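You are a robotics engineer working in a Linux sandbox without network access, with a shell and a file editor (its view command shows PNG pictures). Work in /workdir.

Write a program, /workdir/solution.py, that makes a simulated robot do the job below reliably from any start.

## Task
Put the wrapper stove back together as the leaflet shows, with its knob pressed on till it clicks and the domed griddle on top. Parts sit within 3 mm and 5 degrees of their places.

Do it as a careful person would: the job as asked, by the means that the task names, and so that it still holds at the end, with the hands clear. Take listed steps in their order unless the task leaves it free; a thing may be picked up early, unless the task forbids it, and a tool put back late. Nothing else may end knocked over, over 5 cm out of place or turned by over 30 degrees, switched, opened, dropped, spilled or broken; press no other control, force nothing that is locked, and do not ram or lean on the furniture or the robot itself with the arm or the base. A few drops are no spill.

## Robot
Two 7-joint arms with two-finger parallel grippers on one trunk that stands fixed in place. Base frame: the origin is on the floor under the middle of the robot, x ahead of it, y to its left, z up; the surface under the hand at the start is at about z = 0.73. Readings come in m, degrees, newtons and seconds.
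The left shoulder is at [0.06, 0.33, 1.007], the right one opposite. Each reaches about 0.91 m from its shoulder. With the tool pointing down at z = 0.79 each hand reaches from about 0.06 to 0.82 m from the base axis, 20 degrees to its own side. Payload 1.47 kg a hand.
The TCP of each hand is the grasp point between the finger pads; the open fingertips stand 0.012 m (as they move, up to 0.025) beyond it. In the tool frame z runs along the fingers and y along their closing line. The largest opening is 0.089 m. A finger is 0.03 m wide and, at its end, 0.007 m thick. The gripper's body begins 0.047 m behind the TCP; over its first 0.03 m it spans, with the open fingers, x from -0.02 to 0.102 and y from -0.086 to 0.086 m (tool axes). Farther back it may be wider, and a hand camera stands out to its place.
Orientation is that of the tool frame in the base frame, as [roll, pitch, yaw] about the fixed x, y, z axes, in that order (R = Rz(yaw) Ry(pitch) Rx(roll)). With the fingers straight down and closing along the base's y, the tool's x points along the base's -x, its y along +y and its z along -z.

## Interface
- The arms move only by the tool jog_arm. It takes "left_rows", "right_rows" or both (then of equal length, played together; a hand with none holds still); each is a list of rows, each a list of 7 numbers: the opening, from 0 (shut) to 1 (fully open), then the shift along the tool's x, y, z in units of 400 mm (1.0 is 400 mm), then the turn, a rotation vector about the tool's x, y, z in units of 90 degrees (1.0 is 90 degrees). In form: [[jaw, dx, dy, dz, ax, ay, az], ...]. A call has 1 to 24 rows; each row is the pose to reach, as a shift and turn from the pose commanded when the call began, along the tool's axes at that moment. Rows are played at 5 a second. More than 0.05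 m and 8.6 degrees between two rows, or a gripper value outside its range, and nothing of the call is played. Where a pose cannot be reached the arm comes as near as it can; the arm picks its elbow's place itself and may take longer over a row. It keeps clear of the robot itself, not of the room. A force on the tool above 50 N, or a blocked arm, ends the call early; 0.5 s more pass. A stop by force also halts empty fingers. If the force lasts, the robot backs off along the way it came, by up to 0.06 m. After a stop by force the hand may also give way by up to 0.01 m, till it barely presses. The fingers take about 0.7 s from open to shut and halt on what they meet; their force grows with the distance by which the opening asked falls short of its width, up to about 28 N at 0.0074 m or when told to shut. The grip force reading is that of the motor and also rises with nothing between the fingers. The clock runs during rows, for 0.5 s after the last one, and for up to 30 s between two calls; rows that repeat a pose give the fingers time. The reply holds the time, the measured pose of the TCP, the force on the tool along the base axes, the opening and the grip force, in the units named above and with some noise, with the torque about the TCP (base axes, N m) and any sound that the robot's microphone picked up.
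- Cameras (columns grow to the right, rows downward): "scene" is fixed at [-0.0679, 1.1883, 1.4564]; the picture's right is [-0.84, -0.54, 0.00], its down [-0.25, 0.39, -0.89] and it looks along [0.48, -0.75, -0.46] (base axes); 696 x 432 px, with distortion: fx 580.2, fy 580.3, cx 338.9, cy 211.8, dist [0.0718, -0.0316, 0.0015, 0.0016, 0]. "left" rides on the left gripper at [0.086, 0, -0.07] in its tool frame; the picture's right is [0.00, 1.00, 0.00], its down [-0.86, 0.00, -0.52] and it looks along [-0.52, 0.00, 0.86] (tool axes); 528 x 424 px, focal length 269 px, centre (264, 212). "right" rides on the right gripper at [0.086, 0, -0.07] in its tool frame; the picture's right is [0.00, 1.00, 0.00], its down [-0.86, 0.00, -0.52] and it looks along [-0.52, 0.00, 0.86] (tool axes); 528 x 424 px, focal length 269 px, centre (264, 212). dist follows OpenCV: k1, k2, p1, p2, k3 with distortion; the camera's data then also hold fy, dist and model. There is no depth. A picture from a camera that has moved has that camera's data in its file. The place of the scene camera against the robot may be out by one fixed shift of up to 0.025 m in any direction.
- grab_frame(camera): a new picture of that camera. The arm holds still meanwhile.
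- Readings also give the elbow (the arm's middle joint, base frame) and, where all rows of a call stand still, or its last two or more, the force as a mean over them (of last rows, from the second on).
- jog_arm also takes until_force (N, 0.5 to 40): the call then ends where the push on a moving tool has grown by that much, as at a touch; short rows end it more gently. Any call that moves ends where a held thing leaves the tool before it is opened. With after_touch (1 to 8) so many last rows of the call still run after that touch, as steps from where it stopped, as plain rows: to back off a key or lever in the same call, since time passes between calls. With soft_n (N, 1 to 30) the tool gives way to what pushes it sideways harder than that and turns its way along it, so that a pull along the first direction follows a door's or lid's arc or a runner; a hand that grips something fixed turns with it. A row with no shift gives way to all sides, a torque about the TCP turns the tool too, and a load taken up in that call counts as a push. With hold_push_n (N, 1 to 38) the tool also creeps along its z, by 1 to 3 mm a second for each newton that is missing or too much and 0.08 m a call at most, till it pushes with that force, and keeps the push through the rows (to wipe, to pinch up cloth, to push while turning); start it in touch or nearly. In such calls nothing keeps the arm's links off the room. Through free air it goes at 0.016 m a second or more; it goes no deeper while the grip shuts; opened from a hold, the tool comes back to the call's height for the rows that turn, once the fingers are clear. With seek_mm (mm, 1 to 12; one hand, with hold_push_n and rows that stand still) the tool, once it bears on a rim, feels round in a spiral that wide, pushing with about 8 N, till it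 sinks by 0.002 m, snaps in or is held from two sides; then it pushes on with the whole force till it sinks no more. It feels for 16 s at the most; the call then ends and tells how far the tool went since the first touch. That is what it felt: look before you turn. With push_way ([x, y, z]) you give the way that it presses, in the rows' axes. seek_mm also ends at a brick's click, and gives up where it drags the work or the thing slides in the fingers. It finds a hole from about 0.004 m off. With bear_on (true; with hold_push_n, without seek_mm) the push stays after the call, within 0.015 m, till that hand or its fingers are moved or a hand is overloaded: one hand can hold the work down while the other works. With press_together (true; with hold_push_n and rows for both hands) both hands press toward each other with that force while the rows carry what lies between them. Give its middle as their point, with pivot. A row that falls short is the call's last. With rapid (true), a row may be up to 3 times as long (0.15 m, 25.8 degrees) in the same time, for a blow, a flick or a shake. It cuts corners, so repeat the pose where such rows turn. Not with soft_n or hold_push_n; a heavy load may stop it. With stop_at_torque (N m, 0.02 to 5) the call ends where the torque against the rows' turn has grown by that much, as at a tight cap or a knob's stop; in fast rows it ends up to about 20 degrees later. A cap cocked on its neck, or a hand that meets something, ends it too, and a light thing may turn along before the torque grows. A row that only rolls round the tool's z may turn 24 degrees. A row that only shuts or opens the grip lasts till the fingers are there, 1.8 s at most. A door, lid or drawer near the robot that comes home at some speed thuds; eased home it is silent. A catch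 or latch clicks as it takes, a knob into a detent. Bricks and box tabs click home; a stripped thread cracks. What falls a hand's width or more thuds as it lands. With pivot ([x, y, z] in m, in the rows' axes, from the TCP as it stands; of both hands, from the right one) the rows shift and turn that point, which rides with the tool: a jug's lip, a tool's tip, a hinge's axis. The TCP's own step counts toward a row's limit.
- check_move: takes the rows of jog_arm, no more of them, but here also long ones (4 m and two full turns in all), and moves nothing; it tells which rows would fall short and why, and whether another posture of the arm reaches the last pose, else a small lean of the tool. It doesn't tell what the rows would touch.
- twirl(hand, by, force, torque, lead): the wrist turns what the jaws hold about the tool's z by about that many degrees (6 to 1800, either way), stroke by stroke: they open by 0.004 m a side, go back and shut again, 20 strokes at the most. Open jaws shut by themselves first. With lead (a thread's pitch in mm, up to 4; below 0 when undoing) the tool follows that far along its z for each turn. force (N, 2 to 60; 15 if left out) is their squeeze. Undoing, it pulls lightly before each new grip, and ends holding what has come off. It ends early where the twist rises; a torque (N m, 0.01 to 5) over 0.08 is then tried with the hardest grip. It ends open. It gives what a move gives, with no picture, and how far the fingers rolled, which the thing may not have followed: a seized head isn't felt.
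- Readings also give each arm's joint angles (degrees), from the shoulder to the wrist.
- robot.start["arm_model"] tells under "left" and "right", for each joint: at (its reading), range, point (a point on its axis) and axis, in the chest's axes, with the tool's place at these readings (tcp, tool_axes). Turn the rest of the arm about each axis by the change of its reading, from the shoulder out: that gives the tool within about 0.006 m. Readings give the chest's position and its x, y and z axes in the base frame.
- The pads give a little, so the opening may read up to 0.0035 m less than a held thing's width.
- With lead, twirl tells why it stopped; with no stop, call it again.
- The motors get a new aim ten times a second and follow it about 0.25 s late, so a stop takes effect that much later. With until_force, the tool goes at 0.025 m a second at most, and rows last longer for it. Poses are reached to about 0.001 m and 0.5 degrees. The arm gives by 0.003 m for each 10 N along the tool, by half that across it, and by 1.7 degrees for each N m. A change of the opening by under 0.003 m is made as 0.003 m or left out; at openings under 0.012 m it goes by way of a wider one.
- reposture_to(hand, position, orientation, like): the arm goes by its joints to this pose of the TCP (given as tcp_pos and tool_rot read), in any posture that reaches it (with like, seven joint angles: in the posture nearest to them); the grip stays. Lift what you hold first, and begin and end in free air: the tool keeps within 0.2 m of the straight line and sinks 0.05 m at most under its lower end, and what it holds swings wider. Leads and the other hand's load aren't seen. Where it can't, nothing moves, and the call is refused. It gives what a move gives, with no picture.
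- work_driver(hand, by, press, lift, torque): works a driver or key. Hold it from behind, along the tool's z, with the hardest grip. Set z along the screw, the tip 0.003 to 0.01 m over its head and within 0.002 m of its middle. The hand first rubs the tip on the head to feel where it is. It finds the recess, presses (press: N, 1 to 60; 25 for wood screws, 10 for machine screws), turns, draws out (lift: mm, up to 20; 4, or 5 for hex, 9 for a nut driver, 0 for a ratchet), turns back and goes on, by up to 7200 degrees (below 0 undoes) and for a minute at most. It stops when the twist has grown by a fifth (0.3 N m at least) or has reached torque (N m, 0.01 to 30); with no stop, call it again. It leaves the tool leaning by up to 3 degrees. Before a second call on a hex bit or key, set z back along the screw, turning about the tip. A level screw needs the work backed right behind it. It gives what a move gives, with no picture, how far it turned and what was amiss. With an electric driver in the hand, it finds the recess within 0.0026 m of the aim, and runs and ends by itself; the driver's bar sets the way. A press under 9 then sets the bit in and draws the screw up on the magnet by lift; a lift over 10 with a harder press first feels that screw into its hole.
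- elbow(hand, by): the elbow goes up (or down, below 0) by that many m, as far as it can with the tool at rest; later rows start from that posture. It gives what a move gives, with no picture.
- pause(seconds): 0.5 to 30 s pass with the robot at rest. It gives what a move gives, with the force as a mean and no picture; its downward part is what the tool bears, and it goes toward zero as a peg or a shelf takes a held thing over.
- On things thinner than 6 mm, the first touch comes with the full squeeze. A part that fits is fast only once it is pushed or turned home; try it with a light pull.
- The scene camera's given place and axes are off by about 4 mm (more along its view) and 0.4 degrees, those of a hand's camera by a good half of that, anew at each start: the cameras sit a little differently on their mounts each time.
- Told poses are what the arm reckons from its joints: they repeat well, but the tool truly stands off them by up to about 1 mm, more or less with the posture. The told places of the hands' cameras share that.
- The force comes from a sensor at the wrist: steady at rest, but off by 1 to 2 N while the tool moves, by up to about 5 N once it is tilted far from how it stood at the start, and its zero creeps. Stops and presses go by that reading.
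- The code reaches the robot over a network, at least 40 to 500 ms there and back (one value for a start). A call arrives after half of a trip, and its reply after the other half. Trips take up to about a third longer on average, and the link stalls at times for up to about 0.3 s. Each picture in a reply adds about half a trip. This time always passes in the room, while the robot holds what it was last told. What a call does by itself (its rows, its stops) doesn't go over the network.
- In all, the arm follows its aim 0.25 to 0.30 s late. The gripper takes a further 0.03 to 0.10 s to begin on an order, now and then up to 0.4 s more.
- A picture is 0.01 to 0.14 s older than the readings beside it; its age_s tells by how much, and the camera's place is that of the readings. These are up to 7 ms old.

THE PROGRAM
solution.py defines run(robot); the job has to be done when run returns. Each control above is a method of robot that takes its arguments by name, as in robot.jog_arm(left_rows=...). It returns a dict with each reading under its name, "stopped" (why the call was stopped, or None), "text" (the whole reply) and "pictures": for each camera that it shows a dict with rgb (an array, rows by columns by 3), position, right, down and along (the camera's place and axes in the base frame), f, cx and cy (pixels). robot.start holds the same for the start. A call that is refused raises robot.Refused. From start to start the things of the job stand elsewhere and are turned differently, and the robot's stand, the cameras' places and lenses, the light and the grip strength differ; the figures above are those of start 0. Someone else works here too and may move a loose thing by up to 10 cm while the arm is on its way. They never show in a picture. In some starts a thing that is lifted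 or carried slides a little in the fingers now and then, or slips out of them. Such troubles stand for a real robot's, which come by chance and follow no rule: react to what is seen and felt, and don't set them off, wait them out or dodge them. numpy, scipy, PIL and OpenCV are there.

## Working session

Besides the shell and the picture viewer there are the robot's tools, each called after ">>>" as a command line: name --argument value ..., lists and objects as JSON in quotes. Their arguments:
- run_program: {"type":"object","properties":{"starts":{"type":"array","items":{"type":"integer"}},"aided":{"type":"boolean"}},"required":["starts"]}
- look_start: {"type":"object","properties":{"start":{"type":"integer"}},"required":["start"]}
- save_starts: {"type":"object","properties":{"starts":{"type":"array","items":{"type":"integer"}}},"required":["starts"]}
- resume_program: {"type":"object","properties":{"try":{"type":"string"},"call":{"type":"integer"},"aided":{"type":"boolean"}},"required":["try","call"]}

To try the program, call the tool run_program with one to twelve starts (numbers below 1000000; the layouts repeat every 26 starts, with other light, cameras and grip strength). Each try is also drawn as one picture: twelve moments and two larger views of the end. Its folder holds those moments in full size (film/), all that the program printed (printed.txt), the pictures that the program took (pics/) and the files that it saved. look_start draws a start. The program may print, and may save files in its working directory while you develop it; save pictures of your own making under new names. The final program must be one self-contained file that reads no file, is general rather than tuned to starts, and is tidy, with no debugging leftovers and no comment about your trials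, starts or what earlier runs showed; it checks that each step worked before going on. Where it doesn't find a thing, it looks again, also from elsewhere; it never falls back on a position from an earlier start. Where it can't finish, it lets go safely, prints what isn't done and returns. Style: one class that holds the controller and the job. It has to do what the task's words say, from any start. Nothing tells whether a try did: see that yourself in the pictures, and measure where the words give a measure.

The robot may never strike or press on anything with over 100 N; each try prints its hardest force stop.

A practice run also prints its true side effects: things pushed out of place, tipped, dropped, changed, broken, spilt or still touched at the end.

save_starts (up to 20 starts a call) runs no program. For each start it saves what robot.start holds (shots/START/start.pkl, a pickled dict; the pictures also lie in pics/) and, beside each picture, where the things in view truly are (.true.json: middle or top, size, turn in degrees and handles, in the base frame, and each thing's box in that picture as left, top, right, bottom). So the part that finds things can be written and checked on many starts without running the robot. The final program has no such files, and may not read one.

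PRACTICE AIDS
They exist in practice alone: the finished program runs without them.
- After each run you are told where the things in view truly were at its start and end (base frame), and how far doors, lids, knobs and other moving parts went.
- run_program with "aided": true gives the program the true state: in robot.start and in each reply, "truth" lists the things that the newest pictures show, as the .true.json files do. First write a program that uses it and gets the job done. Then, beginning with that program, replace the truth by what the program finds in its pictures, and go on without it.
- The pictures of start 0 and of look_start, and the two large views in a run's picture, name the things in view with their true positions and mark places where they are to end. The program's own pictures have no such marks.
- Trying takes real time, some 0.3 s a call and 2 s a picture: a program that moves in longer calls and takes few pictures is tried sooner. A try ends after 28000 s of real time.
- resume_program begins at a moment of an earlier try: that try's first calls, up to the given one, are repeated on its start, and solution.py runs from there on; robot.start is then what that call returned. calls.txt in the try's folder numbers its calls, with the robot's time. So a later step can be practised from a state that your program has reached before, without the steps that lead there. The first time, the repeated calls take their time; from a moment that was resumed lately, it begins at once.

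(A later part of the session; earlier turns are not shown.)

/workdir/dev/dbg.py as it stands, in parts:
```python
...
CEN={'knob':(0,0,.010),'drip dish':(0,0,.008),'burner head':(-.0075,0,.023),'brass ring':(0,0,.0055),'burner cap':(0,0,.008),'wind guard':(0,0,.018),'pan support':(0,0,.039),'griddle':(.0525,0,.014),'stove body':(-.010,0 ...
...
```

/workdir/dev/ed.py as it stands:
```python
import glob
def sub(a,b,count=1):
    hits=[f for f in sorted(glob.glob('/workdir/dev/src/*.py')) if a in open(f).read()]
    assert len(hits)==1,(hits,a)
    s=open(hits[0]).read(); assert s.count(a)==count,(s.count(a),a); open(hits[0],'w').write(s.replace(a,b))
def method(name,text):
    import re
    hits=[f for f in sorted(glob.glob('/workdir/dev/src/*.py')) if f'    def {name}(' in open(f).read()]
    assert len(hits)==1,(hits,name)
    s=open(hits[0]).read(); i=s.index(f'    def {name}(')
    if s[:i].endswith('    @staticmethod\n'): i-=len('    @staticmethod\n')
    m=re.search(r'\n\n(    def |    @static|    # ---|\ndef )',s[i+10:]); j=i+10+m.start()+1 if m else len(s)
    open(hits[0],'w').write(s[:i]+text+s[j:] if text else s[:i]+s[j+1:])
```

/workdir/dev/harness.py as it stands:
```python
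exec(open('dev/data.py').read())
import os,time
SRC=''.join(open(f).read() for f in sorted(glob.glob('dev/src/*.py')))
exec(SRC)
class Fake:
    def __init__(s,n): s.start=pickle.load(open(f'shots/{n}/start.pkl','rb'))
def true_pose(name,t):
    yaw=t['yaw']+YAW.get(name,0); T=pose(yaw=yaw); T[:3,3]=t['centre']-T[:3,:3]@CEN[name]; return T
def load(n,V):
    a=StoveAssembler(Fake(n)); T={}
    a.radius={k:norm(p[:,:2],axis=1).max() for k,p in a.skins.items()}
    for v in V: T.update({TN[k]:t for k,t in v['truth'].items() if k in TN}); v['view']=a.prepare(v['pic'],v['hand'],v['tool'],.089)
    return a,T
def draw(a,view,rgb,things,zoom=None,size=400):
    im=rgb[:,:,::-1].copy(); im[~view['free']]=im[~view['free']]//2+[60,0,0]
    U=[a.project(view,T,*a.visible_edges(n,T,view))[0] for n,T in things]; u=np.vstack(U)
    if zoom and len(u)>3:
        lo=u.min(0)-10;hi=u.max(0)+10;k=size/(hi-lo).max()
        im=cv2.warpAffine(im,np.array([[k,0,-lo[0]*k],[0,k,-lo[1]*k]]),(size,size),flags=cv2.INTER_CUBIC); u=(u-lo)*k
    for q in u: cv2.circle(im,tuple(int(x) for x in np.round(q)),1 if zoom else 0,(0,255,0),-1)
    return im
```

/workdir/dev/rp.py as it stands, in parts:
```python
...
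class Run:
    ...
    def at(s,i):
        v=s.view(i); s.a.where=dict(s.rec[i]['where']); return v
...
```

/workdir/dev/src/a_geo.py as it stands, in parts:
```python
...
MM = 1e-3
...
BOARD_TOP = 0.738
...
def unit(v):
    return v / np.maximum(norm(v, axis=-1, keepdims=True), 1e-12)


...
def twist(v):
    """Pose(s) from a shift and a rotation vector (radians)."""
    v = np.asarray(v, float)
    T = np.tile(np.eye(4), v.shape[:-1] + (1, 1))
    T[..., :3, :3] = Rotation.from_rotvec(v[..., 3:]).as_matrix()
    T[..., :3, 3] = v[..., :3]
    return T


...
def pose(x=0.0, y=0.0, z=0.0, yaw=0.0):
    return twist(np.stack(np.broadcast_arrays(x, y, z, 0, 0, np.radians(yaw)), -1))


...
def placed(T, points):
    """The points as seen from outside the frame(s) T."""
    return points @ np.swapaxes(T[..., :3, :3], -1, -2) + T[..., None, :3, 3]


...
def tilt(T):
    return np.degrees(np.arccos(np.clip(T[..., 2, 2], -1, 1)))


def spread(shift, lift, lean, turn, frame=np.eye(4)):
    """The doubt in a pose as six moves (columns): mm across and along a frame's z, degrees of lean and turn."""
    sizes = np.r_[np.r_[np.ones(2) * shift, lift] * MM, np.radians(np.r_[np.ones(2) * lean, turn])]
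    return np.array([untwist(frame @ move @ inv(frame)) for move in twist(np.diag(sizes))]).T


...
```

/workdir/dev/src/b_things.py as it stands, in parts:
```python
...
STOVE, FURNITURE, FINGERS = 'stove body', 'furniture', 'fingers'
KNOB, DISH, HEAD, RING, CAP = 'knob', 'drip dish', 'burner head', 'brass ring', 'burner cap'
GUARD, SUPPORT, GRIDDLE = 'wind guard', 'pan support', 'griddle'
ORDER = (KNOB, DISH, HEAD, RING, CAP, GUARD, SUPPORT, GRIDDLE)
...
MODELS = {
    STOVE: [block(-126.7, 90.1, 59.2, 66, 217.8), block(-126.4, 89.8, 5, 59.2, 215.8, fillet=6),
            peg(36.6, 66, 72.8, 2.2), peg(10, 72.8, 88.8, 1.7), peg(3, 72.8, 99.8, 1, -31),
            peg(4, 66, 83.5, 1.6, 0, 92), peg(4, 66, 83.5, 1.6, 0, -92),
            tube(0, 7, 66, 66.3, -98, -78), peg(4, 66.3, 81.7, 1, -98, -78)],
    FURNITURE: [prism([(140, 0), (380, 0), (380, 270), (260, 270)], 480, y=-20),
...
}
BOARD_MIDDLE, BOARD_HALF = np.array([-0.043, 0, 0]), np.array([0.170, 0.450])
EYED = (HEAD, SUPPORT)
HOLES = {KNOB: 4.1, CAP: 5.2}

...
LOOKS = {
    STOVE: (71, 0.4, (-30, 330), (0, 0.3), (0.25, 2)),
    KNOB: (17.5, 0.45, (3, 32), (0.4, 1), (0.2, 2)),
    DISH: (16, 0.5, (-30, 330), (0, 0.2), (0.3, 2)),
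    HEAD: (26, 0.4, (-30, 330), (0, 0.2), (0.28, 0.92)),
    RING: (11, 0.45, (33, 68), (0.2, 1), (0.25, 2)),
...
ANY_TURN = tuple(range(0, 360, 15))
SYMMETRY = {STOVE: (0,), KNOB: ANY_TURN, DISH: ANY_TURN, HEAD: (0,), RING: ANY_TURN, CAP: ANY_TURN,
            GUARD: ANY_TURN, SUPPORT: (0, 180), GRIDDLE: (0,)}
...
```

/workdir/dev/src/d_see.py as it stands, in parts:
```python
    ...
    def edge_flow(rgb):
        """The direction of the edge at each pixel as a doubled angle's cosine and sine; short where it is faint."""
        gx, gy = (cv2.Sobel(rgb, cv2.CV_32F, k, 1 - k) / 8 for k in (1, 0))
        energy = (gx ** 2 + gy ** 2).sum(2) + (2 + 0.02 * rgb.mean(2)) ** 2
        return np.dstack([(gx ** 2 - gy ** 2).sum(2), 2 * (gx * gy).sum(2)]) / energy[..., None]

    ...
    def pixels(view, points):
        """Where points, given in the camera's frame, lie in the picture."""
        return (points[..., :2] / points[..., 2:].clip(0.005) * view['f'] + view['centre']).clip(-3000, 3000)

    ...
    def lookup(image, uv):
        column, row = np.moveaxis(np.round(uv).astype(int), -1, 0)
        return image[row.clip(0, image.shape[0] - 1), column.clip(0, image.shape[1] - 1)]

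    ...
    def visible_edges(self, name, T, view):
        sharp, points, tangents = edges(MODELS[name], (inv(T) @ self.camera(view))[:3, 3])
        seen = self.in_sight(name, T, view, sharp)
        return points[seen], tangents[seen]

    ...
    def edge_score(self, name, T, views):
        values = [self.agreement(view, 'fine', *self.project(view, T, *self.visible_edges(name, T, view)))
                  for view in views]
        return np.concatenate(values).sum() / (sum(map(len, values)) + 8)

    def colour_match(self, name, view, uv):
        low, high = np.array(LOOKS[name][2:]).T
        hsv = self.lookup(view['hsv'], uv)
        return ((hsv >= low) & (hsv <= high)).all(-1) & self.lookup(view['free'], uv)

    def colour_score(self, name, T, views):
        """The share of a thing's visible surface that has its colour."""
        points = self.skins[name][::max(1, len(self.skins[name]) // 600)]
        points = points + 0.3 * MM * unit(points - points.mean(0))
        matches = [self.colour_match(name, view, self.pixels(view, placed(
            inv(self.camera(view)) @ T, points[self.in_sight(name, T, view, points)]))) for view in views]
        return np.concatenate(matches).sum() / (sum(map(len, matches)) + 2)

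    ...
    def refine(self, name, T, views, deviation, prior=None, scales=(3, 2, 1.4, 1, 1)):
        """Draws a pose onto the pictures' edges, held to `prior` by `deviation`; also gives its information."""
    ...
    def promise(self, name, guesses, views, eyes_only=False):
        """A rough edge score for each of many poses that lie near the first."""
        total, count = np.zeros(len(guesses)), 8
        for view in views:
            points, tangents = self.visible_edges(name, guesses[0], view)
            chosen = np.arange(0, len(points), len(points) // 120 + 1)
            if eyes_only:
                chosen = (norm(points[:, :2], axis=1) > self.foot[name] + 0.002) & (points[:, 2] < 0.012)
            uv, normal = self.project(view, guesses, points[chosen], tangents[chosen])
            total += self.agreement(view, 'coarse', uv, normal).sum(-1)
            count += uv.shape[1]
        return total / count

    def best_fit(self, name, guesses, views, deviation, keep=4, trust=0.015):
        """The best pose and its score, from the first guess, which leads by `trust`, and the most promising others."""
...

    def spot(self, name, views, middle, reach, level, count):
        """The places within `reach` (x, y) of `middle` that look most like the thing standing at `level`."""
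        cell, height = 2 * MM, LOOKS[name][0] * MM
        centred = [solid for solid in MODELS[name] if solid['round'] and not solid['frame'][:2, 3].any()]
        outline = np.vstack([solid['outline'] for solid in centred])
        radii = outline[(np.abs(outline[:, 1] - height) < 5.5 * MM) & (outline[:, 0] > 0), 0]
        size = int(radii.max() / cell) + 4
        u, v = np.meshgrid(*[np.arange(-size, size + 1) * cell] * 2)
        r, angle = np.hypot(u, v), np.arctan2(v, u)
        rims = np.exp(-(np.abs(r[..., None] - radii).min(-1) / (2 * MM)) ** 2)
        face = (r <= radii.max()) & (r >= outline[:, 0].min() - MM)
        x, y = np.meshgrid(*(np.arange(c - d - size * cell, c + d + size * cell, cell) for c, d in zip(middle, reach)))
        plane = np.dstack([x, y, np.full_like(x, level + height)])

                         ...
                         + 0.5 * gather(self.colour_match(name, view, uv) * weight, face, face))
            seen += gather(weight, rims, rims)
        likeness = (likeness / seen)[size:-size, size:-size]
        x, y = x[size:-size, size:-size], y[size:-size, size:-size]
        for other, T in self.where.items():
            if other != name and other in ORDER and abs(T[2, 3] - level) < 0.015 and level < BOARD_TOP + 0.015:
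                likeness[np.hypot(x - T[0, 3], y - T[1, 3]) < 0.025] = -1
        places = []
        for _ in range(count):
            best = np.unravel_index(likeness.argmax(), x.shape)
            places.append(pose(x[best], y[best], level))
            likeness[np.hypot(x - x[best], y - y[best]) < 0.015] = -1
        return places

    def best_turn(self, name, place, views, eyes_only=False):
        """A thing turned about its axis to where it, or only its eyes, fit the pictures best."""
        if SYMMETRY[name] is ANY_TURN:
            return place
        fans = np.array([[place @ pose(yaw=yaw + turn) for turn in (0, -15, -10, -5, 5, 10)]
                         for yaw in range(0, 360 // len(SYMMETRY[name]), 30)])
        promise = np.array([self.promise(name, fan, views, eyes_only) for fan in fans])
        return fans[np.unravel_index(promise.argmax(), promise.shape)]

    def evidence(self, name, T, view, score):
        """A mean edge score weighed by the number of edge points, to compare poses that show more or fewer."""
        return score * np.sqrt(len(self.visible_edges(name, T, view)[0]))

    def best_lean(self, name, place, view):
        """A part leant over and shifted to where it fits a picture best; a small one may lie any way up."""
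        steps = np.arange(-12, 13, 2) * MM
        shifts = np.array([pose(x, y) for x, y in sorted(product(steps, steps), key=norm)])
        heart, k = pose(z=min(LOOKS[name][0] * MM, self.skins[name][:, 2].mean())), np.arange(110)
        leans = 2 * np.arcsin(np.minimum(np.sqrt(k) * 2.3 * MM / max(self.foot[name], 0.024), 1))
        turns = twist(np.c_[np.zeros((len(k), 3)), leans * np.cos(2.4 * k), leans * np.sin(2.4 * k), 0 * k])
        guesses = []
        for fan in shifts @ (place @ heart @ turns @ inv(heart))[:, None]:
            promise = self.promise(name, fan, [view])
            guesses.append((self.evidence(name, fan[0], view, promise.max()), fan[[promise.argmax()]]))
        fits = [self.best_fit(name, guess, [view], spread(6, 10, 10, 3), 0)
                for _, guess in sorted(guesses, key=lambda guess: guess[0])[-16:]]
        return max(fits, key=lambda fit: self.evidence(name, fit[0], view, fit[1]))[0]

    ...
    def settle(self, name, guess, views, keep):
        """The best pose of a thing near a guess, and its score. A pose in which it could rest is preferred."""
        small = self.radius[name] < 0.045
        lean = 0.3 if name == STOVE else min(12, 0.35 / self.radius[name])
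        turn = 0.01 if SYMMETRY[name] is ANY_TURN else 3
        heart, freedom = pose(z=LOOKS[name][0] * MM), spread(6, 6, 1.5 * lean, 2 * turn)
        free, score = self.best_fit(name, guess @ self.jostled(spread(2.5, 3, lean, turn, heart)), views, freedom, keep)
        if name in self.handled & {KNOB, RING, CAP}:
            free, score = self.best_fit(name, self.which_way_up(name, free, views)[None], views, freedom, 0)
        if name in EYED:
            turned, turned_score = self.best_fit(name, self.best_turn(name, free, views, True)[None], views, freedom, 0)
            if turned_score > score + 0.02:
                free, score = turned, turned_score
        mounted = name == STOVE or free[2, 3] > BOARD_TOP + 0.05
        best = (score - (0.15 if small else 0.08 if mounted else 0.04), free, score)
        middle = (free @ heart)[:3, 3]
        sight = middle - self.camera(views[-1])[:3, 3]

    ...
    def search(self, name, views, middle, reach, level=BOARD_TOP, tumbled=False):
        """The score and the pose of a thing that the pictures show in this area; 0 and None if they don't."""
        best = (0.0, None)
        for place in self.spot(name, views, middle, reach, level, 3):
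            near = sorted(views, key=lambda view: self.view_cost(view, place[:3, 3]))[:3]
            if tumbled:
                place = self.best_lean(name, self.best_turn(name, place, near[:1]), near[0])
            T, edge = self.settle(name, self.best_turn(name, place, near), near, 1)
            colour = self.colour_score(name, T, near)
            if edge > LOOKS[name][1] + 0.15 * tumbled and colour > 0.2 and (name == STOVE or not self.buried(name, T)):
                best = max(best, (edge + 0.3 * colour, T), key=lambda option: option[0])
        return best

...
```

View /workdir/o.png

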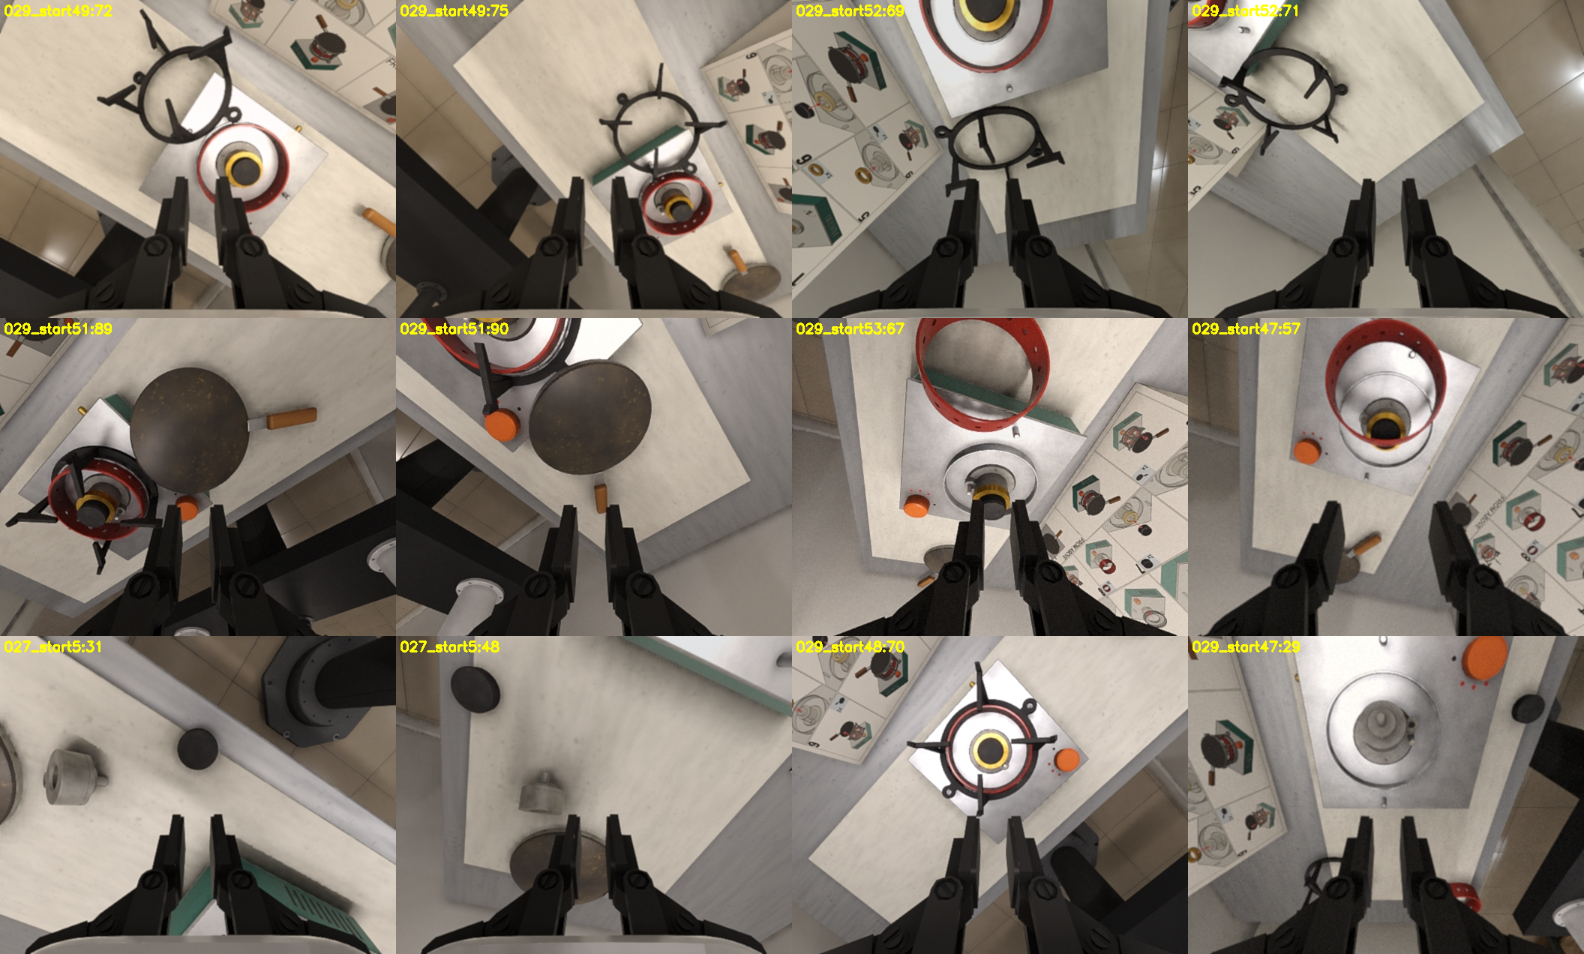

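```bash
cd /workdir; cp -r dev/src dev/src_029; cat > dev/e1.py <<'E'
import sys; sys.path.insert(0,'dev')
from ed import *
sub("""BOARD_MIDDLE, BOARD_HALF =""","""# A thing's core is what of it lies round its axis; it looks the same however the thing is turned.
CORE = {name: f'core of the {name}' for name in (STOVE, *ORDER)}
MODELS.update({core: [solid for solid in MODELS[name] if solid['round'] and not solid['frame'][:2, 3].any()]
               for name, core in CORE.items()})
BOARD_MIDDLE, BOARD_HALF =""")
sub("EYED = (HEAD, SUPPORT)\n","")
sub("""(points[:, 2] < 0.012)""","""(points[:, 2] < 0.028)""")
sub("""        fans = np.array([[place @ pose(yaw=yaw + turn) for turn in (0, -15, -10, -5, 5, 10)]
                         for yaw in range(0, 360 // len(SYMMETRY[name]), 30)])
""","""        fans = place @ pose(yaw=np.add.outer(range(0, 360 // len(SYMMETRY[name]), 30), np.r_[0:15, -15:0]))
""")
sub("if name in EYED:","if name != STOVE and SYMMETRY[name] is not ANY_TURN:")
method('spot','''    def spot(self, name, views, middle, reach, level, tumbled):
        """The three places within `reach` (x, y) of `middle` that look most like the thing at `level`."""
        cell, height = 2 * MM, LOOKS[name][0] * MM
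        outline = np.vstack([solid['outline'] for solid in MODELS[CORE[name]]])
        radii = outline[(np.abs(outline[:, 1] - height) < 5.5 * MM) & (outline[:, 0] > 0), 0]
        slack = 2 * MM + 0.12 * radii.max() * tumbled
        size = int((radii.max() + 4 * slack) / cell)
        u, v = np.meshgrid(*[np.arange(-size, size + 1) * cell] * 2)
        r, angle = np.hypot(u, v), np.arctan2(v, u)
        rims = np.exp(-(np.abs(r[..., None] - radii).min(-1) / slack) ** 2)
        face = (r <= radii.max() + slack - cell) & (r >= outline[:, 0].min() - slack + MM)
        around = np.abs(r - radii.max() - 3 * slack) < slack
        x, y = np.meshgrid(*(np.arange(c - d - size * cell, c + d + size * cell, cell) for c, d in zip(middle, reach)))
        plane = np.dstack([x, y, np.full_like(x, level + height)])

        def gather(image, kernel, total):
            return cv2.filter2D(image.astype(np.float32), -1, kernel / total.sum(), borderType=cv2.BORDER_CONSTANT)

        likeness, seen = 0, 0.6
        for view in views:
            camera = self.camera(view)
            uv = self.pixels(view, placed(inv(camera), plane))
            weight = self.lookup(view['free'], uv) * (unit(camera[:3, 3] - plane)[..., 2] - 0.55).clip(0, 0.3) / 0.3
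            flow = self.edge_flow(cv2.remap(view['rgb'], uv.astype(np.float32), None, cv2.INTER_LINEAR))
            colour = 0.5 * self.colour_match(name, view, uv) * weight
            likeness += (gather(flow[..., 0] * weight, rims * np.cos(2 * angle), rims)
                         + gather(flow[..., 1] * weight, rims * np.sin(2 * angle), rims)
                         + gather(colour, face, face) - tumbled * gather(colour, around, around))
            seen += gather(weight, rims, rims)
        likeness = (likeness / seen)[size:-size, size:-size]
        x, y = x[size:-size, size:-size], y[size:-size, size:-size]
        for other, T in self.where.items():
            if other != name and other in ORDER and abs(T[2, 3] - level) < 0.015 and level < BOARD_TOP + 0.015:
                likeness[np.hypot(x - T[0, 3], y - T[1, 3]) < 0.025] = -1
        places = []
        for _ in range(3):
            best = np.unravel_index(likeness.argmax(), x.shape)
            places.append(pose(x[best], y[best], level))
            likeness[np.hypot(x - x[best], y - y[best]) < 0.01 + 2.5 * slack] = -1
        return places
''')
sub("self.spot(name, views, middle, reach, level, 3)","self.spot(name, views, middle, reach, level, tumbled)")
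E
python3 dev/e1.py; cat > dev/t15.py <<'E'
# rank of the true place among the tumbled spot candidates
exec(open('dev/rp.py').read())
cases=pickle.load(open('dev/tumb.pkl','rb')); R=None
for d,name,L in cases:
    if R is None or R.d!=d: R=None; R=Run(d)
    a=R.a; out=[]
    for i in L[:2]:
        v=R.at(i); a.where.pop(name,None); c=np.array(R.rec[i]['truth'][name]['centre']); t=R.rec[i]['truth'][name]
        if name==GRIDDLE: c=c-.0525*np.array([np.cos(np.radians(t['yaw'])),np.sin(np.radians(t['yaw'])),0])
        eye=a.camera(v)[:3,3]; s=''
        for tum in (False,True):
          best=[]
          for mid,lv in [(c[:2]+[.03,.02],BOARD_TOP),(a.where[STOVE][:2,3],BOARD_TOP+.069)]:
            P=a.spot(name,[v],mid,(.14,.14),lv,tum)
            e=[norm(np.cross(unit(p[:3,3]+[0,0,LOOKS[name][0]*MM]-eye),c-eye))*1e3 for p in P]; best.append(f'{min(e):3.0f}@{np.argmin(e)}')
          s+=' '.join(best)+' > '
        out.append(s)
    print(d[1:],f'{name[:12]:12}',f"{t['tilt']:3}",' | '.join(out))
E
(ulimit -v 3500000; timeout 500 python3 dev/t15.py)
```

```text
22_start17 knob          21   0@0 172@0 >   0@0 172@0 >  |   3@0 159@0 >   3@0 159@0 > 
23_start18 burner cap    20   1@0 112@2 >   3@0 111@1 >  |   1@0 139@0 >   1@0 139@0 > 
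23_start43 knob          21   2@0 172@0 >   2@0 172@0 >  |   5@0 159@0 >   1@0 159@0 > 
23_start44 burner cap    20   2@0 108@2 >   2@0 108@1 >  |   1@0 100@0 >   2@0 101@0 > 
23_start46 burner cap    25   2@0 174@2 >   2@0 189@0 >  |   2@0 173@2 >   3@0 162@2 > 
27_start4 knob          90   0@0 138@2 >   0@0 138@2 >  |   3@0 152@0 >   2@0 153@0 > 
27_start4 burner head   90  24@0 125@1 > 132@2 155@0 >  |  24@0  84@0 >  25@1  84@0 > 
27_start4 knob          90   2@0 182@2 >   2@0 182@1 >  |   6@0 183@0 >   5@0 183@0 > 
27_start5 brass ring    90   2@0 104@0 >   2@0 106@0 >  |   9@0 102@0 >   9@0 104@0 > 
27_start5 knob          90   3@0 196@0 >   3@0 196@0 >  |   2@0 187@0 >   2@0 187@0 > 
27_start5 brass ring    90  18@1 180@0 >  18@1 180@0 >  |  14@2 152@0 >  10@2 152@0 > 
27_start5 burner head  133   6@2 157@0 >   9@1 155@1 > 
27_start5 brass ring    90   4@0 169@2 >   3@0 167@2 >  |   8@2  93@0 >  16@1  93@0 > 
27_start5 knob          90   0@0 190@2 >   0@0 190@2 >  |   6@0 192@0 >   4@0 192@0 > 
27_start5 burner head  133   4@0 177@2 >   4@1 176@1 >  |   2@0 278@0 >   3@0 277@1 > 
28_start6 brass ring    90   3@0 106@1 >   5@0 107@1 >  |   9@0 114@1 >   9@0 114@1 > 
28_start6 brass ring    90   4@0 104@1 >   1@0 107@1 >  |   9@1  35@1 >  12@0  35@1 > 
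28_start9 burner cap    90   1@0 101@0 >   1@0 101@0 >  |   4@2 105@0 >   4@0 105@0 > 
28_start9 burner cap    90   3@0  95@0 >   3@0  95@0 >  |   7@0  95@0 >   6@0  93@0 > 
29_start47 burner head   28   3@1   6@0 >  10@0   9@0 >  |   1@1   8@0 >   9@0  10@0 > 
29_start47 wind guard    28  15@0   7@0 >  15@0   6@0 >  |  18@2   5@1 >  14@1   9@0 > 
29_start48 pan support   12   5@2   4@2 >   9@0  13@0 >  |   8@0   1@1 >  13@0  11@0 > 
29_start49 brass ring    19   6@1   1@0 >   4@0   2@0 >  |   6@1   1@0 >   2@0   1@0 > 
29_start49 pan support   29  25@2  12@1 >  32@0  22@1 >  |   5@1  17@0 >  13@0  14@0 > 
29_start49 griddle       12  10@1 214@1 >   7@0 212@2 >  |   7@0 206@1 >   4@0 201@2 > 
29_start50 burner head   90   9@1   5@1 >  14@1  12@0 >  |   7@0  12@0 >   9@1  12@0 > 
29_start50 burner head   90   6@0  15@0 >   7@1  13@0 >  |   3@0   3@0 >   9@1   3@0 > 
29_start50 burner cap    35   4@0   3@0 >   3@0   3@0 >  |   5@0   1@0 >   4@0   1@0 > 
29_start51 burner head   14   6@2   6@0 >  10@0   8@0 >  |   6@1   6@0 >  10@0   8@0 > 
29_start51 griddle       23   8@0 147@2 >   5@0  31@0 >  |   8@1  19@1 >  15@0  27@0 > 
29_start52 burner head   90   8@0  12@1 >   7@1  11@2 >  |   8@0   8@0 >   8@0   6@0 > 
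29_start52 pan support   25  24@0  58@1 >  30@0  56@1 >  |  22@0 135@0 >  24@0 139@0 > 
29_start53 knob          22   1@0 112@1 >   1@0 112@1 >  |   3@0 115@2 >   2@0 113@2 > 
29_start53 wind guard    45   8@2  21@2 >  10@0  25@1 >  |   4@0  15@1 >   2@0  18@0 > 
```

```bash
cd /workdir; cat > dev/e2.py <<'E'
import sys; sys.path.insert(0,'dev')
from ed import *
old=open('dev/src_029/d_see.py').read(); i=old.index('    def spot('); j=old.index('    def best_turn(')
t=old[i:j].rstrip()+'\n'
t=t.replace("reach, level, count)","reach, level)").replace("The places within","The three places within").replace("range(count)","range(3)")
t=t.replace("""        centred = [solid for solid in MODELS[name] if solid['round'] and not solid['frame'][:2, 3].any()]
        outline = np.vstack([solid['outline'] for solid in centred])
""","""        outline = np.vstack([solid['outline'] for solid in MODELS[CORE[name]]])
""")
method('spot',t)
sub("self.spot(name, views, middle, reach, level, tumbled)","self.spot(name, views, middle, reach, level)")
method('best_lean','''    def best_leans(self, name, place, views):
        """The poses, leant over and shifted, in which a part near a place fits best; a small one may lie any way up."""
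        core, view, foot, k = CORE[name], views[0], self.foot[name], np.arange(260)
        sines = np.sqrt(k) * 2.3 * MM / max(foot, 0.024)
        leans, k = 2 * np.arcsin(sines[sines < 1]), k[sines < 1]
        turns = twist(np.c_[np.zeros((len(k), 3)), leans * np.cos(2.4 * k), leans * np.sin(2.4 * k), 0 * k])
        heart, eye = pose(z=self.skins[core][:, 2].mean()), self.camera(view)[:3, 3]
        sight = place[:3, 3] + [0, 0, LOOKS[name][0] * MM] - eye
        steps = np.arange(0, 0.012 + 0.25 * foot, 2.5 * MM)
        shifts = pose(*np.array(list(product(np.r_[steps, -steps[1:]], repeat=2))).T)
        guesses = []
        for turn, lift in product(turns @ inv(heart), np.arange(0, 0.5 * foot, 0.015)):
            height = place[2, 3] + lift - placed(turn, self.skins[core][::5])[:, 2].min()
            fan = shifts @ pose(*eye + sight * (height - eye[2]) / sight[2]) @ turn
            promise = self.promise(core, fan, [view])
            guesses.append((self.evidence(core, fan[0], [view], promise.max()), fan[[promise.argmax()]]))
        fits = []
        for _, guess in sorted(guesses, key=lambda guess: guess[0])[-16:]:
            T, _ = self.best_fit(core, guess, [view], spread(6, 10, 10, 0.01), 0)
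            along = pose(*np.outer((T @ heart)[:3, 3] - eye, np.r_[0:0.15:0.01, -0.15:0:0.01])) @ T
            T, score = self.best_fit(core, along[[self.promise(core, along, views).argmax()]], views, spread(6, 10, 10, 0.01), 0)
            fits.append((self.evidence(core, T, views, score), T))
        return [T for _, T in sorted(fits, key=lambda fit: -fit[0])]
''')
method('evidence','''    def evidence(self, name, T, views, score):
        """A mean edge score weighed by the number of edge points, to compare poses that show more or fewer."""
        return score * np.sqrt(sum(len(self.visible_edges(name, T, view)[0]) for view in views))
''')
E
python3 dev/e2.py; cat > dev/t16.py <<'E'
# best_leans from the candidate nearest to the truth
import sys
exec(open('dev/rp.py').read())
cases=pickle.load(open('dev/tumb.pkl','rb')); R=None
for d,name,L in cases[int(sys.argv[1])::int(sys.argv[2])]:
    if name in (KNOB,CAP,RING) and d<'029' and not d.startswith('028'): continue
    if R is None or R.d!=d: R=None; R=Run(d)
    a=R.a; out=[]; a.handled={name}
    for idx in (L[:1],L[:2]):
        i=idx[0]; V=[R.view(j) for j in idx]; v=R.at(i); a.where.pop(name,None); c=np.array(R.rec[i]['truth'][name]['centre']); t=R.rec[i]['truth'][name]; c0=c
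        if name==GRIDDLE: c=c-.0525*np.array([np.cos(np.radians(t['yaw'])),np.sin(np.radians(t['yaw'])),0])
        eye=a.camera(v)[:3,3]; t0=time.time()
        q=(inv(a.where[STOVE])@pose(*c))[:3,3]; lv=BOARD_TOP+.069*(q[2]>.07 and abs(q[1])<.11)
        P=a.spot(name,[v],c[:2]+[.03,.02],(.14,.14),lv)
        p=min(P,key=lambda p:norm(np.cross(unit(p[:3,3]+[0,0,LOOKS[name][0]*MM]-eye),c-eye)))
        F=a.best_leans(name,p,V); T,sc=a.settle(name,a.best_turn(name,F[0],V),V,1)
        e=lambda T:norm(placed(T,np.array([CEN[name]]))[0]-c0)*1e3
        out.append(f'{e(T):3.0f}mm tilt {tilt(F[0]):3.0f}>{tilt(T):3.0f} sc {sc:.2f} col {a.colour_score(name,T,V):.2f} {time.time()-t0:.0f}s')
    print(d[1:],f'{name[:12]:12}',f"{t['tilt']:3}",' | '.join(out),flush=True)
E
export OMP_NUM_THREADS=1 OPENBLAS_NUM_THREADS=1; (ulimit -v 2000000; timeout 540 python3 dev/t16.py 0 2 > dev/o0.txt 2>&1 & timeout 540 python3 dev/t16.py 1 2 > dev/o1.txt 2>&1; wait); sort dev/o0.txt dev/o1.txt
```

```text
                                                 ~~~~~~~~~~~^^^^^^^^^^^^^
                                                 ~~~~~~~~~~~^^^^^^^^^^^^^
    F=a.best_leans(name,p,V); T,sc=a.settle(name,a.best_turn(name,F[0],V),V,1)
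    F=a.best_leans(name,p,V); T,sc=a.settle(name,a.best_turn(name,F[0],V),V,1)
  File "/workdir/dev/t16.py", line 16, in <module>
  File "/workdir/dev/t16.py", line 16, in <module>
  File "<string>", line 42, in twist
  File "<string>", line 42, in twist
  File "<string>", line 52, in pose
  File "<string>", line 52, in pose
  File "<string>", line 757, in best_turn
  File "<string>", line 757, in best_turn
  File "scipy/spatial/transform/_rotation.pyx", line 1280, in scipy.spatial.transform._rotation.Rotation.from_rotvec
  File "scipy/spatial/transform/_rotation.pyx", line 1280, in scipy.spatial.transform._rotation.Rotation.from_rotvec
Traceback (most recent call last):
Traceback (most recent call last):
ValueError: Expected `rot_vec` to have shape (3,) or (N, 3), got (12, 30, 3)
ValueError: Expected `rot_vec` to have shape (3,) or (N, 3), got (12, 30, 3)
```

```bash
cd /workdir; python3 - <<'E'
import sys; sys.path.insert(0,'dev')
from ed import *
sub("Rotation.from_rotvec(v[..., 3:]).as_matrix()","Rotation.from_rotvec(v[..., 3:].reshape(-1, 3)).as_matrix().reshape(T[..., :3, :3].shape)")
E
export OMP_NUM_THREADS=1 OPENBLAS_NUM_THREADS=1; (ulimit -v 2000000; timeout 540 python3 dev/t16.py 0 2 > dev/o0.txt 2>&1 & timeout 540 python3 dev/t16.py 1 2 > dev/o1.txt 2>&1; wait); sort dev/o0.txt dev/o1.txt
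```

```text
27_start4 burner head   90  14mm tilt  84> 90 sc 0.53 col 0.97 4s |   1mm tilt  90> 90 sc 0.58 col 0.95 5s
27_start5 burner head  133   1mm tilt 133>133 sc 0.52 col 0.99 4s |   1mm tilt 133>133 sc 0.52 col 0.99 4s
27_start5 burner head  133  10mm tilt 157>180 sc 0.26 col 0.99 4s |   8mm tilt 128>128 sc 0.55 col 0.99 5s
28_start6 brass ring    90   1mm tilt  90> 90 sc 0.72 col 0.79 3s |   2mm tilt  90> 90 sc 0.71 col 0.72 3s
28_start6 brass ring    90   1mm tilt  90> 90 sc 0.76 col 0.77 3s |   1mm tilt  90> 90 sc 0.78 col 0.76 4s
28_start9 burner cap    90   0mm tilt  91> 91 sc 0.90 col 0.67 1s |   1mm tilt  90> 90 sc 0.88 col 0.67 2s
28_start9 burner cap    90   1mm tilt  89> 89 sc 0.90 col 0.70 2s |   1mm tilt  90> 93 sc 0.89 col 0.74 2s
29_start47 burner head   28   2mm tilt  28> 28 sc 0.61 col 0.95 5s |   1mm tilt  29> 29 sc 0.61 col 0.97 7s
29_start47 wind guard    28   1mm tilt  27> 27 sc 0.89 col 0.45 29s |   1mm tilt  27> 27 sc 0.90 col 0.46 27s
29_start48 pan support   12  66mm tilt  12> 20 sc -0.04 col 0.34 34s |  61mm tilt  12> 11 sc -0.05 col 0.44 38s
29_start49 brass ring    19   1mm tilt 160> 21 sc 0.81 col 0.53 5s |   1mm tilt 159> 22 sc 0.81 col 0.55 6s
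29_start49 griddle       12   2mm tilt  11> 11 sc 0.90 col 0.81 20s |   2mm tilt  12> 12 sc 0.90 col 0.83 19s
29_start49 pan support   29   1mm tilt  29> 29 sc 0.72 col 0.59 27s |   1mm tilt  29> 29 sc 0.71 col 0.57 31s
29_start50 burner cap    35   0mm tilt  35> 35 sc 0.88 col 0.70 4s |   1mm tilt  34> 35 sc 0.92 col 0.74 5s
29_start50 burner head   90   1mm tilt  91> 91 sc 0.66 col 0.98 5s |  14mm tilt  91> 90 sc 0.66 col 0.99 6s
29_start50 burner head   90   9mm tilt  88> 87 sc 0.58 col 0.99 5s |   2mm tilt  90> 90 sc 0.69 col 0.95 5s
29_start51 burner head   14   1mm tilt  14> 14 sc 0.69 col 0.89 5s |   1mm tilt  14> 14 sc 0.69 col 0.88 6s
29_start51 griddle       23   1mm tilt  23> 23 sc 0.82 col 0.94 28s |   1mm tilt  23> 23 sc 0.83 col 0.95 32s
29_start52 burner head   90  15mm tilt  90> 89 sc 0.57 col 0.96 4s |  17mm tilt  90> 87 sc 0.60 col 0.98 6s
29_start52 pan support   25   2mm tilt  25> 25 sc 0.72 col 0.68 25s |   1mm tilt  25> 25 sc 0.72 col 0.67 27s
29_start53 knob          22   1mm tilt  22> 22 sc 0.80 col 0.80 2s |   1mm tilt  22> 22 sc 0.82 col 0.79 2s
29_start53 wind guard    45   0mm tilt  45> 45 sc 0.89 col 0.67 21s |   0mm tilt  45> 45 sc 0.89 col 0.67 19s
```

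```bash
cd /workdir; cat > dev/t17.py <<'E'
exec(open('dev/rp.py').read())
R=Run('029_start48'); a=R.a; name=SUPPORT; a.handled={name}
V=[R.view(70),R.view(71)]; v=R.at(70); a.where.pop(name,None); c=np.array(R.rec[70]['truth'][name]['centre'])
for p in a.spot(name,V[:1],c[:2],(.14,.14),BOARD_TOP+.069):
    print('place',(p[:3,3]-c)*1e3)
    for T in a.best_leans(name,p,V)[:6]:
        T2,sc=a.settle(name,a.best_turn(name,T,V),V,1)
        print(((placed(T,np.array([CEN[name]]))[0]-c)*1e3).round(),round(tilt(T)),round(a.edge_score(CORE[name],T,V),2),round(a.colour_score(CORE[name],T,V) if 0 else 0,2),'>',((placed(T2,np.array([CEN[name]]))[0]-c)*1e3).round(),round(sc,2))
E
(ulimit -v 2000000; timeout 540 python3 dev/t17.py)
```

```text
place [-12.   0. -52.]
[-20.  15. -43.] 33 0.76 0 > [-20.  15. -40.] 0.27
[-25.  10. -44.] 35 0.62 0 > [-24.  11. -48.] 0.23
[-16.  15. -45.] 34 0.68 0 > [-23.  16. -56.] 0.22
[ -5.  -8. -54.] 8 0.0 0 > [  0.  -8. -58.] 0.33
[  6. -19. -58.] 26 0.0 0 > [  5. -21. -59.] 0.08
[-21.   1. -54.] 12 0.0 0 > [-29.   6. -63.] 0.09
place [-18. -14. -52.]
[-26. -18. -13.] 24 0.54 0 > [-28. -16. -13.] 0.19
[ -4.  -7. -54.] 9 0.0 0 > [  2.  -7. -40.] 0.36
[-21.   1. -54.] 12 0.0 0 > [-31.   8. -67.] -0.05
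[-21.   1. -54.] 12 0.0 0 > [-22.   2. -61.] -0.07
[ 11.  10. -52.] 20 0.0 0 > [  6.   4. -50.] 0.28
[ -4.  -3. -53.] 9 0.0 0 > [  3.  -2. -45.] 0.37
place [  2.  -6. -52.]
[-21.   2. -54.] 12 0.0 0 > [-29.   4. -58.] -0.01
[ -6.  -6. -54.] 7 0.0 0 > [  3.  -8. -39.] 0.41
[ -6.  -8. -55.] 8 0.0 0 > [  5.  -4. -43.] 0.44
[ -6.  -2. -54.] 6 0.0 0 > [  1.   1. -40.] 0.33
[ -0.  -2. -48.] 13 0.0 0 > [  2.  -0. -39.] 0.32
[-20.   0. -54.] 10 0.0 0 > [-13.   1. -62.] 0.03
```

```bash
cd /workdir; cat > dev/t17.py <<'E'
exec(open('dev/rp.py').read())
R=Run('029_start48'); a=R.a; name=SUPPORT; a.handled={name}
V=[R.view(70),R.view(71)]; v=R.at(70); a.where.pop(name,None); c=np.array(R.rec[70]['truth'][name]['centre'])
print({k:(T[:3,3]*1e3).round() for k,T in a.where.items()}, c)
p=a.spot(name,V[:1],c[:2],(.14,.14),BOARD_TOP+.069)[2]
bf=a.best_fit
def f(n,g,vs,*x):
    T,s=bf(n,g,vs,*x); print(len(vs),((placed(g[0],np.array([CEN[name]]))[0]-c)*1e3).round(),round(tilt(g[0])),((placed(T,np.array([CEN[name]]))[0]-c)*1e3).round(),round(tilt(T)),round(s,2),end='\n' if len(vs)>1 else ' | '); return T,s
a.best_fit=f
a.best_leans(name,p,V)
E
(ulimit -v 2000000; timeout 540 python3 dev/t17.py | tail -9)
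```

```text
1 [-2. -5.  0.] 11 [-6. -8. -7.] 9 0.7 | 2 [ -5.  -9. -54.] 9 [ -5.  -9. -54.] 9 0.0
1 [-0. -0.  4.] 15 [-1. -1. -2.] 13 0.71 | 2 [ -0.  -2. -48.] 13 [ -0.  -2. -48.] 13 0.0
1 [-9. -9. -2.] 9 [-8. -2. -8.] 5 0.74 | 2 [ -7.  -2. -55.] 5 [ -7.  -2. -55.] 5 0.0
1 [-4.  1. -3.] 8 [-6. -7. -8.] 9 0.72 | 2 [ -5.  -8. -55.] 9 [ -5.  -8. -55.] 9 0.0
1 [-12.   3.  -5.] 7 [-6. -6. -8.] 8 0.73 | 2 [ -5.  -6. -54.] 8 [ -5.  -6. -54.] 8 0.0
1 [-16.  -7.  -4.] 7 [-8. -2. -8.] 5 0.76 | 2 [ -7.  -2. -55.] 5 [ -7.  -2. -55.] 5 0.0
1 [-16.  -4.  -8.] 5 [-2. -1. -3.] 12 0.69 | 2 [ -1.  -2. -49.] 12 [ -1.  -2. -49.] 12 0.0
1 [-8. -5. -6.] 6 [-8. -3. -8.] 5 0.74 | 2 [ -7.  -4. -55.] 5 [ -7.  -4. -55.] 5 0.0
1 [-9.  1. -9.] 3 [-6. -6. -8.] 8 0.72 | 2 [ -5.  -7. -54.] 8 [ -5.  -7. -54.] 8 0.0
```

```bash
cd /workdir; cat > dev/e3.py <<'E'
import sys; sys.path.insert(0,'dev')
from ed import *
method('best_leans','''    def best_lean(self, name, place, views):
        """A part leant over and shifted from a place to where it fits best; a small one may lie any way up."""
        core, foot, k = CORE[name], self.foot[name], np.arange(260)
        sines = np.sqrt(k) * 2.3 * MM / max(foot, 0.024)
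        leans, k = 2 * np.arcsin(sines[sines < 1]), k[sines < 1]
        turns = twist(np.c_[np.zeros((len(k), 3)), leans * np.cos(2.4 * k), leans * np.sin(2.4 * k), 0 * k])
        heart, eye = pose(z=self.skins[core][:, 2].mean()), self.camera(views[0])[:3, 3]
        sight = place[:3, 3] + [0, 0, LOOKS[name][0] * MM] - eye
        steps = np.arange(0, 0.012 + 0.25 * foot, 2.5 * MM)
        shifts = pose(*np.array(list(product(np.r_[steps, -steps[1:]], repeat=2))).T)
        guesses, fits, freedom = [], [], spread(6, 10, 10, 0.01)
        for turn, lift in product(turns @ inv(heart), np.arange(0, 0.5 * foot, 0.015)):
            height = place[2, 3] + lift - placed(turn, self.skins[core])[:, 2].min()
            fan = shifts @ pose(*eye + sight * (height - eye[2]) / sight[2]) @ turn
            promise = self.promise(core, fan, views[:1])
            guesses.append((self.evidence(core, fan[0], views[:1], promise.max()), fan[promise.argmax()]))
        for _, guess in sorted(guesses, key=lambda guess: guess[0])[-16:]:
            T, _ = self.refine(core, guess, views[:1], freedom)
            deeper = pose(*np.outer((T @ heart)[:3, 3] - eye, np.r_[0:0.15:0.01, -0.15:0:0.01])) @ T
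            fits.append(self.best_turn(name, self.best_fit(core, deeper, views, freedom, 1)[0], views))
        return max(fits, key=lambda T: self.evidence(name, T, views, self.edge_score(name, T, views)))
''')
E
python3 dev/e3.py; sed -i 's/F=a.best_leans(name,p,V)/F=[a.best_lean(name,p,V)]/; s/a.best_turn(name,F\[0\],V)/F[0]/' dev/t16.py
export OMP_NUM_THREADS=1 OPENBLAS_NUM_THREADS=1; (ulimit -v 2000000; timeout 540 python3 dev/t16.py 0 2 > dev/o0.txt 2>&1 & timeout 540 python3 dev/t16.py 1 2 > dev/o1.txt 2>&1; wait); sort dev/o0.txt dev/o1.txt
```

```text
27_start4 burner head   90  14mm tilt  84> 90 sc 0.53 col 0.97 5s |   1mm tilt  90> 90 sc 0.58 col 0.95 8s
27_start5 burner head  133   1mm tilt 133>133 sc 0.52 col 0.99 5s |   1mm tilt 133>133 sc 0.52 col 0.99 4s
27_start5 burner head  133   4mm tilt 128>128 sc 0.51 col 0.99 5s |   8mm tilt 128>128 sc 0.53 col 0.99 7s
28_start6 brass ring    90   1mm tilt  90> 90 sc 0.72 col 0.79 2s |   2mm tilt  90> 90 sc 0.71 col 0.72 4s
28_start6 brass ring    90   1mm tilt  90> 90 sc 0.76 col 0.77 2s |   1mm tilt  90> 90 sc 0.77 col 0.76 3s
28_start9 burner cap    90   0mm tilt  91> 91 sc 0.90 col 0.67 1s |   1mm tilt  90> 90 sc 0.88 col 0.67 2s
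28_start9 burner cap    90   1mm tilt  89> 89 sc 0.90 col 0.70 2s |   1mm tilt  90> 93 sc 0.89 col 0.74 2s
29_start47 burner head   28   2mm tilt  28> 28 sc 0.61 col 0.95 6s |   1mm tilt  29> 29 sc 0.61 col 0.97 9s
29_start47 wind guard    28   1mm tilt  27> 27 sc 0.89 col 0.45 24s |   1mm tilt  27> 27 sc 0.90 col 0.46 28s
29_start48 pan support   12   3mm tilt  13> 12 sc 0.71 col 0.51 34s |   3mm tilt  13> 12 sc 0.73 col 0.54 44s
29_start49 brass ring    19   1mm tilt  20> 20 sc 0.84 col 0.50 5s |   1mm tilt  22> 22 sc 0.85 col 0.56 7s
29_start49 griddle       12   2mm tilt  11> 11 sc 0.90 col 0.81 23s |   2mm tilt  12> 12 sc 0.90 col 0.83 28s
29_start49 pan support   29   1mm tilt  29> 29 sc 0.72 col 0.59 32s |   1mm tilt  29> 29 sc 0.71 col 0.57 44s
29_start50 burner cap    35   0mm tilt  35> 35 sc 0.88 col 0.70 6s |   1mm tilt  35> 35 sc 0.92 col 0.74 7s
29_start50 burner head   90   1mm tilt  91> 90 sc 0.63 col 0.98 8s |  14mm tilt  91> 90 sc 0.65 col 0.99 13s
29_start50 burner head   90   9mm tilt  88> 87 sc 0.59 col 0.99 7s |   2mm tilt  90> 90 sc 0.69 col 0.95 13s
29_start51 burner head   14   1mm tilt  14> 14 sc 0.69 col 0.89 9s |   1mm tilt  14> 14 sc 0.69 col 0.88 14s
29_start51 griddle       23   1mm tilt  23> 23 sc 0.82 col 0.94 37s |   1mm tilt  23> 23 sc 0.83 col 0.95 41s
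29_start52 burner head   90  15mm tilt  90> 89 sc 0.57 col 0.96 8s |  17mm tilt  90> 87 sc 0.60 col 0.98 13s
29_start52 pan support   25   2mm tilt  25> 25 sc 0.72 col 0.68 27s |   1mm tilt  25> 25 sc 0.72 col 0.67 35s
29_start53 knob          22   1mm tilt  22> 22 sc 0.80 col 0.80 2s |   1mm tilt  22> 22 sc 0.82 col 0.79 3s
29_start53 wind guard    45   0mm tilt  45> 45 sc 0.89 col 0.67 23s |   0mm tilt  45> 45 sc 0.89 col 0.68 28s
```

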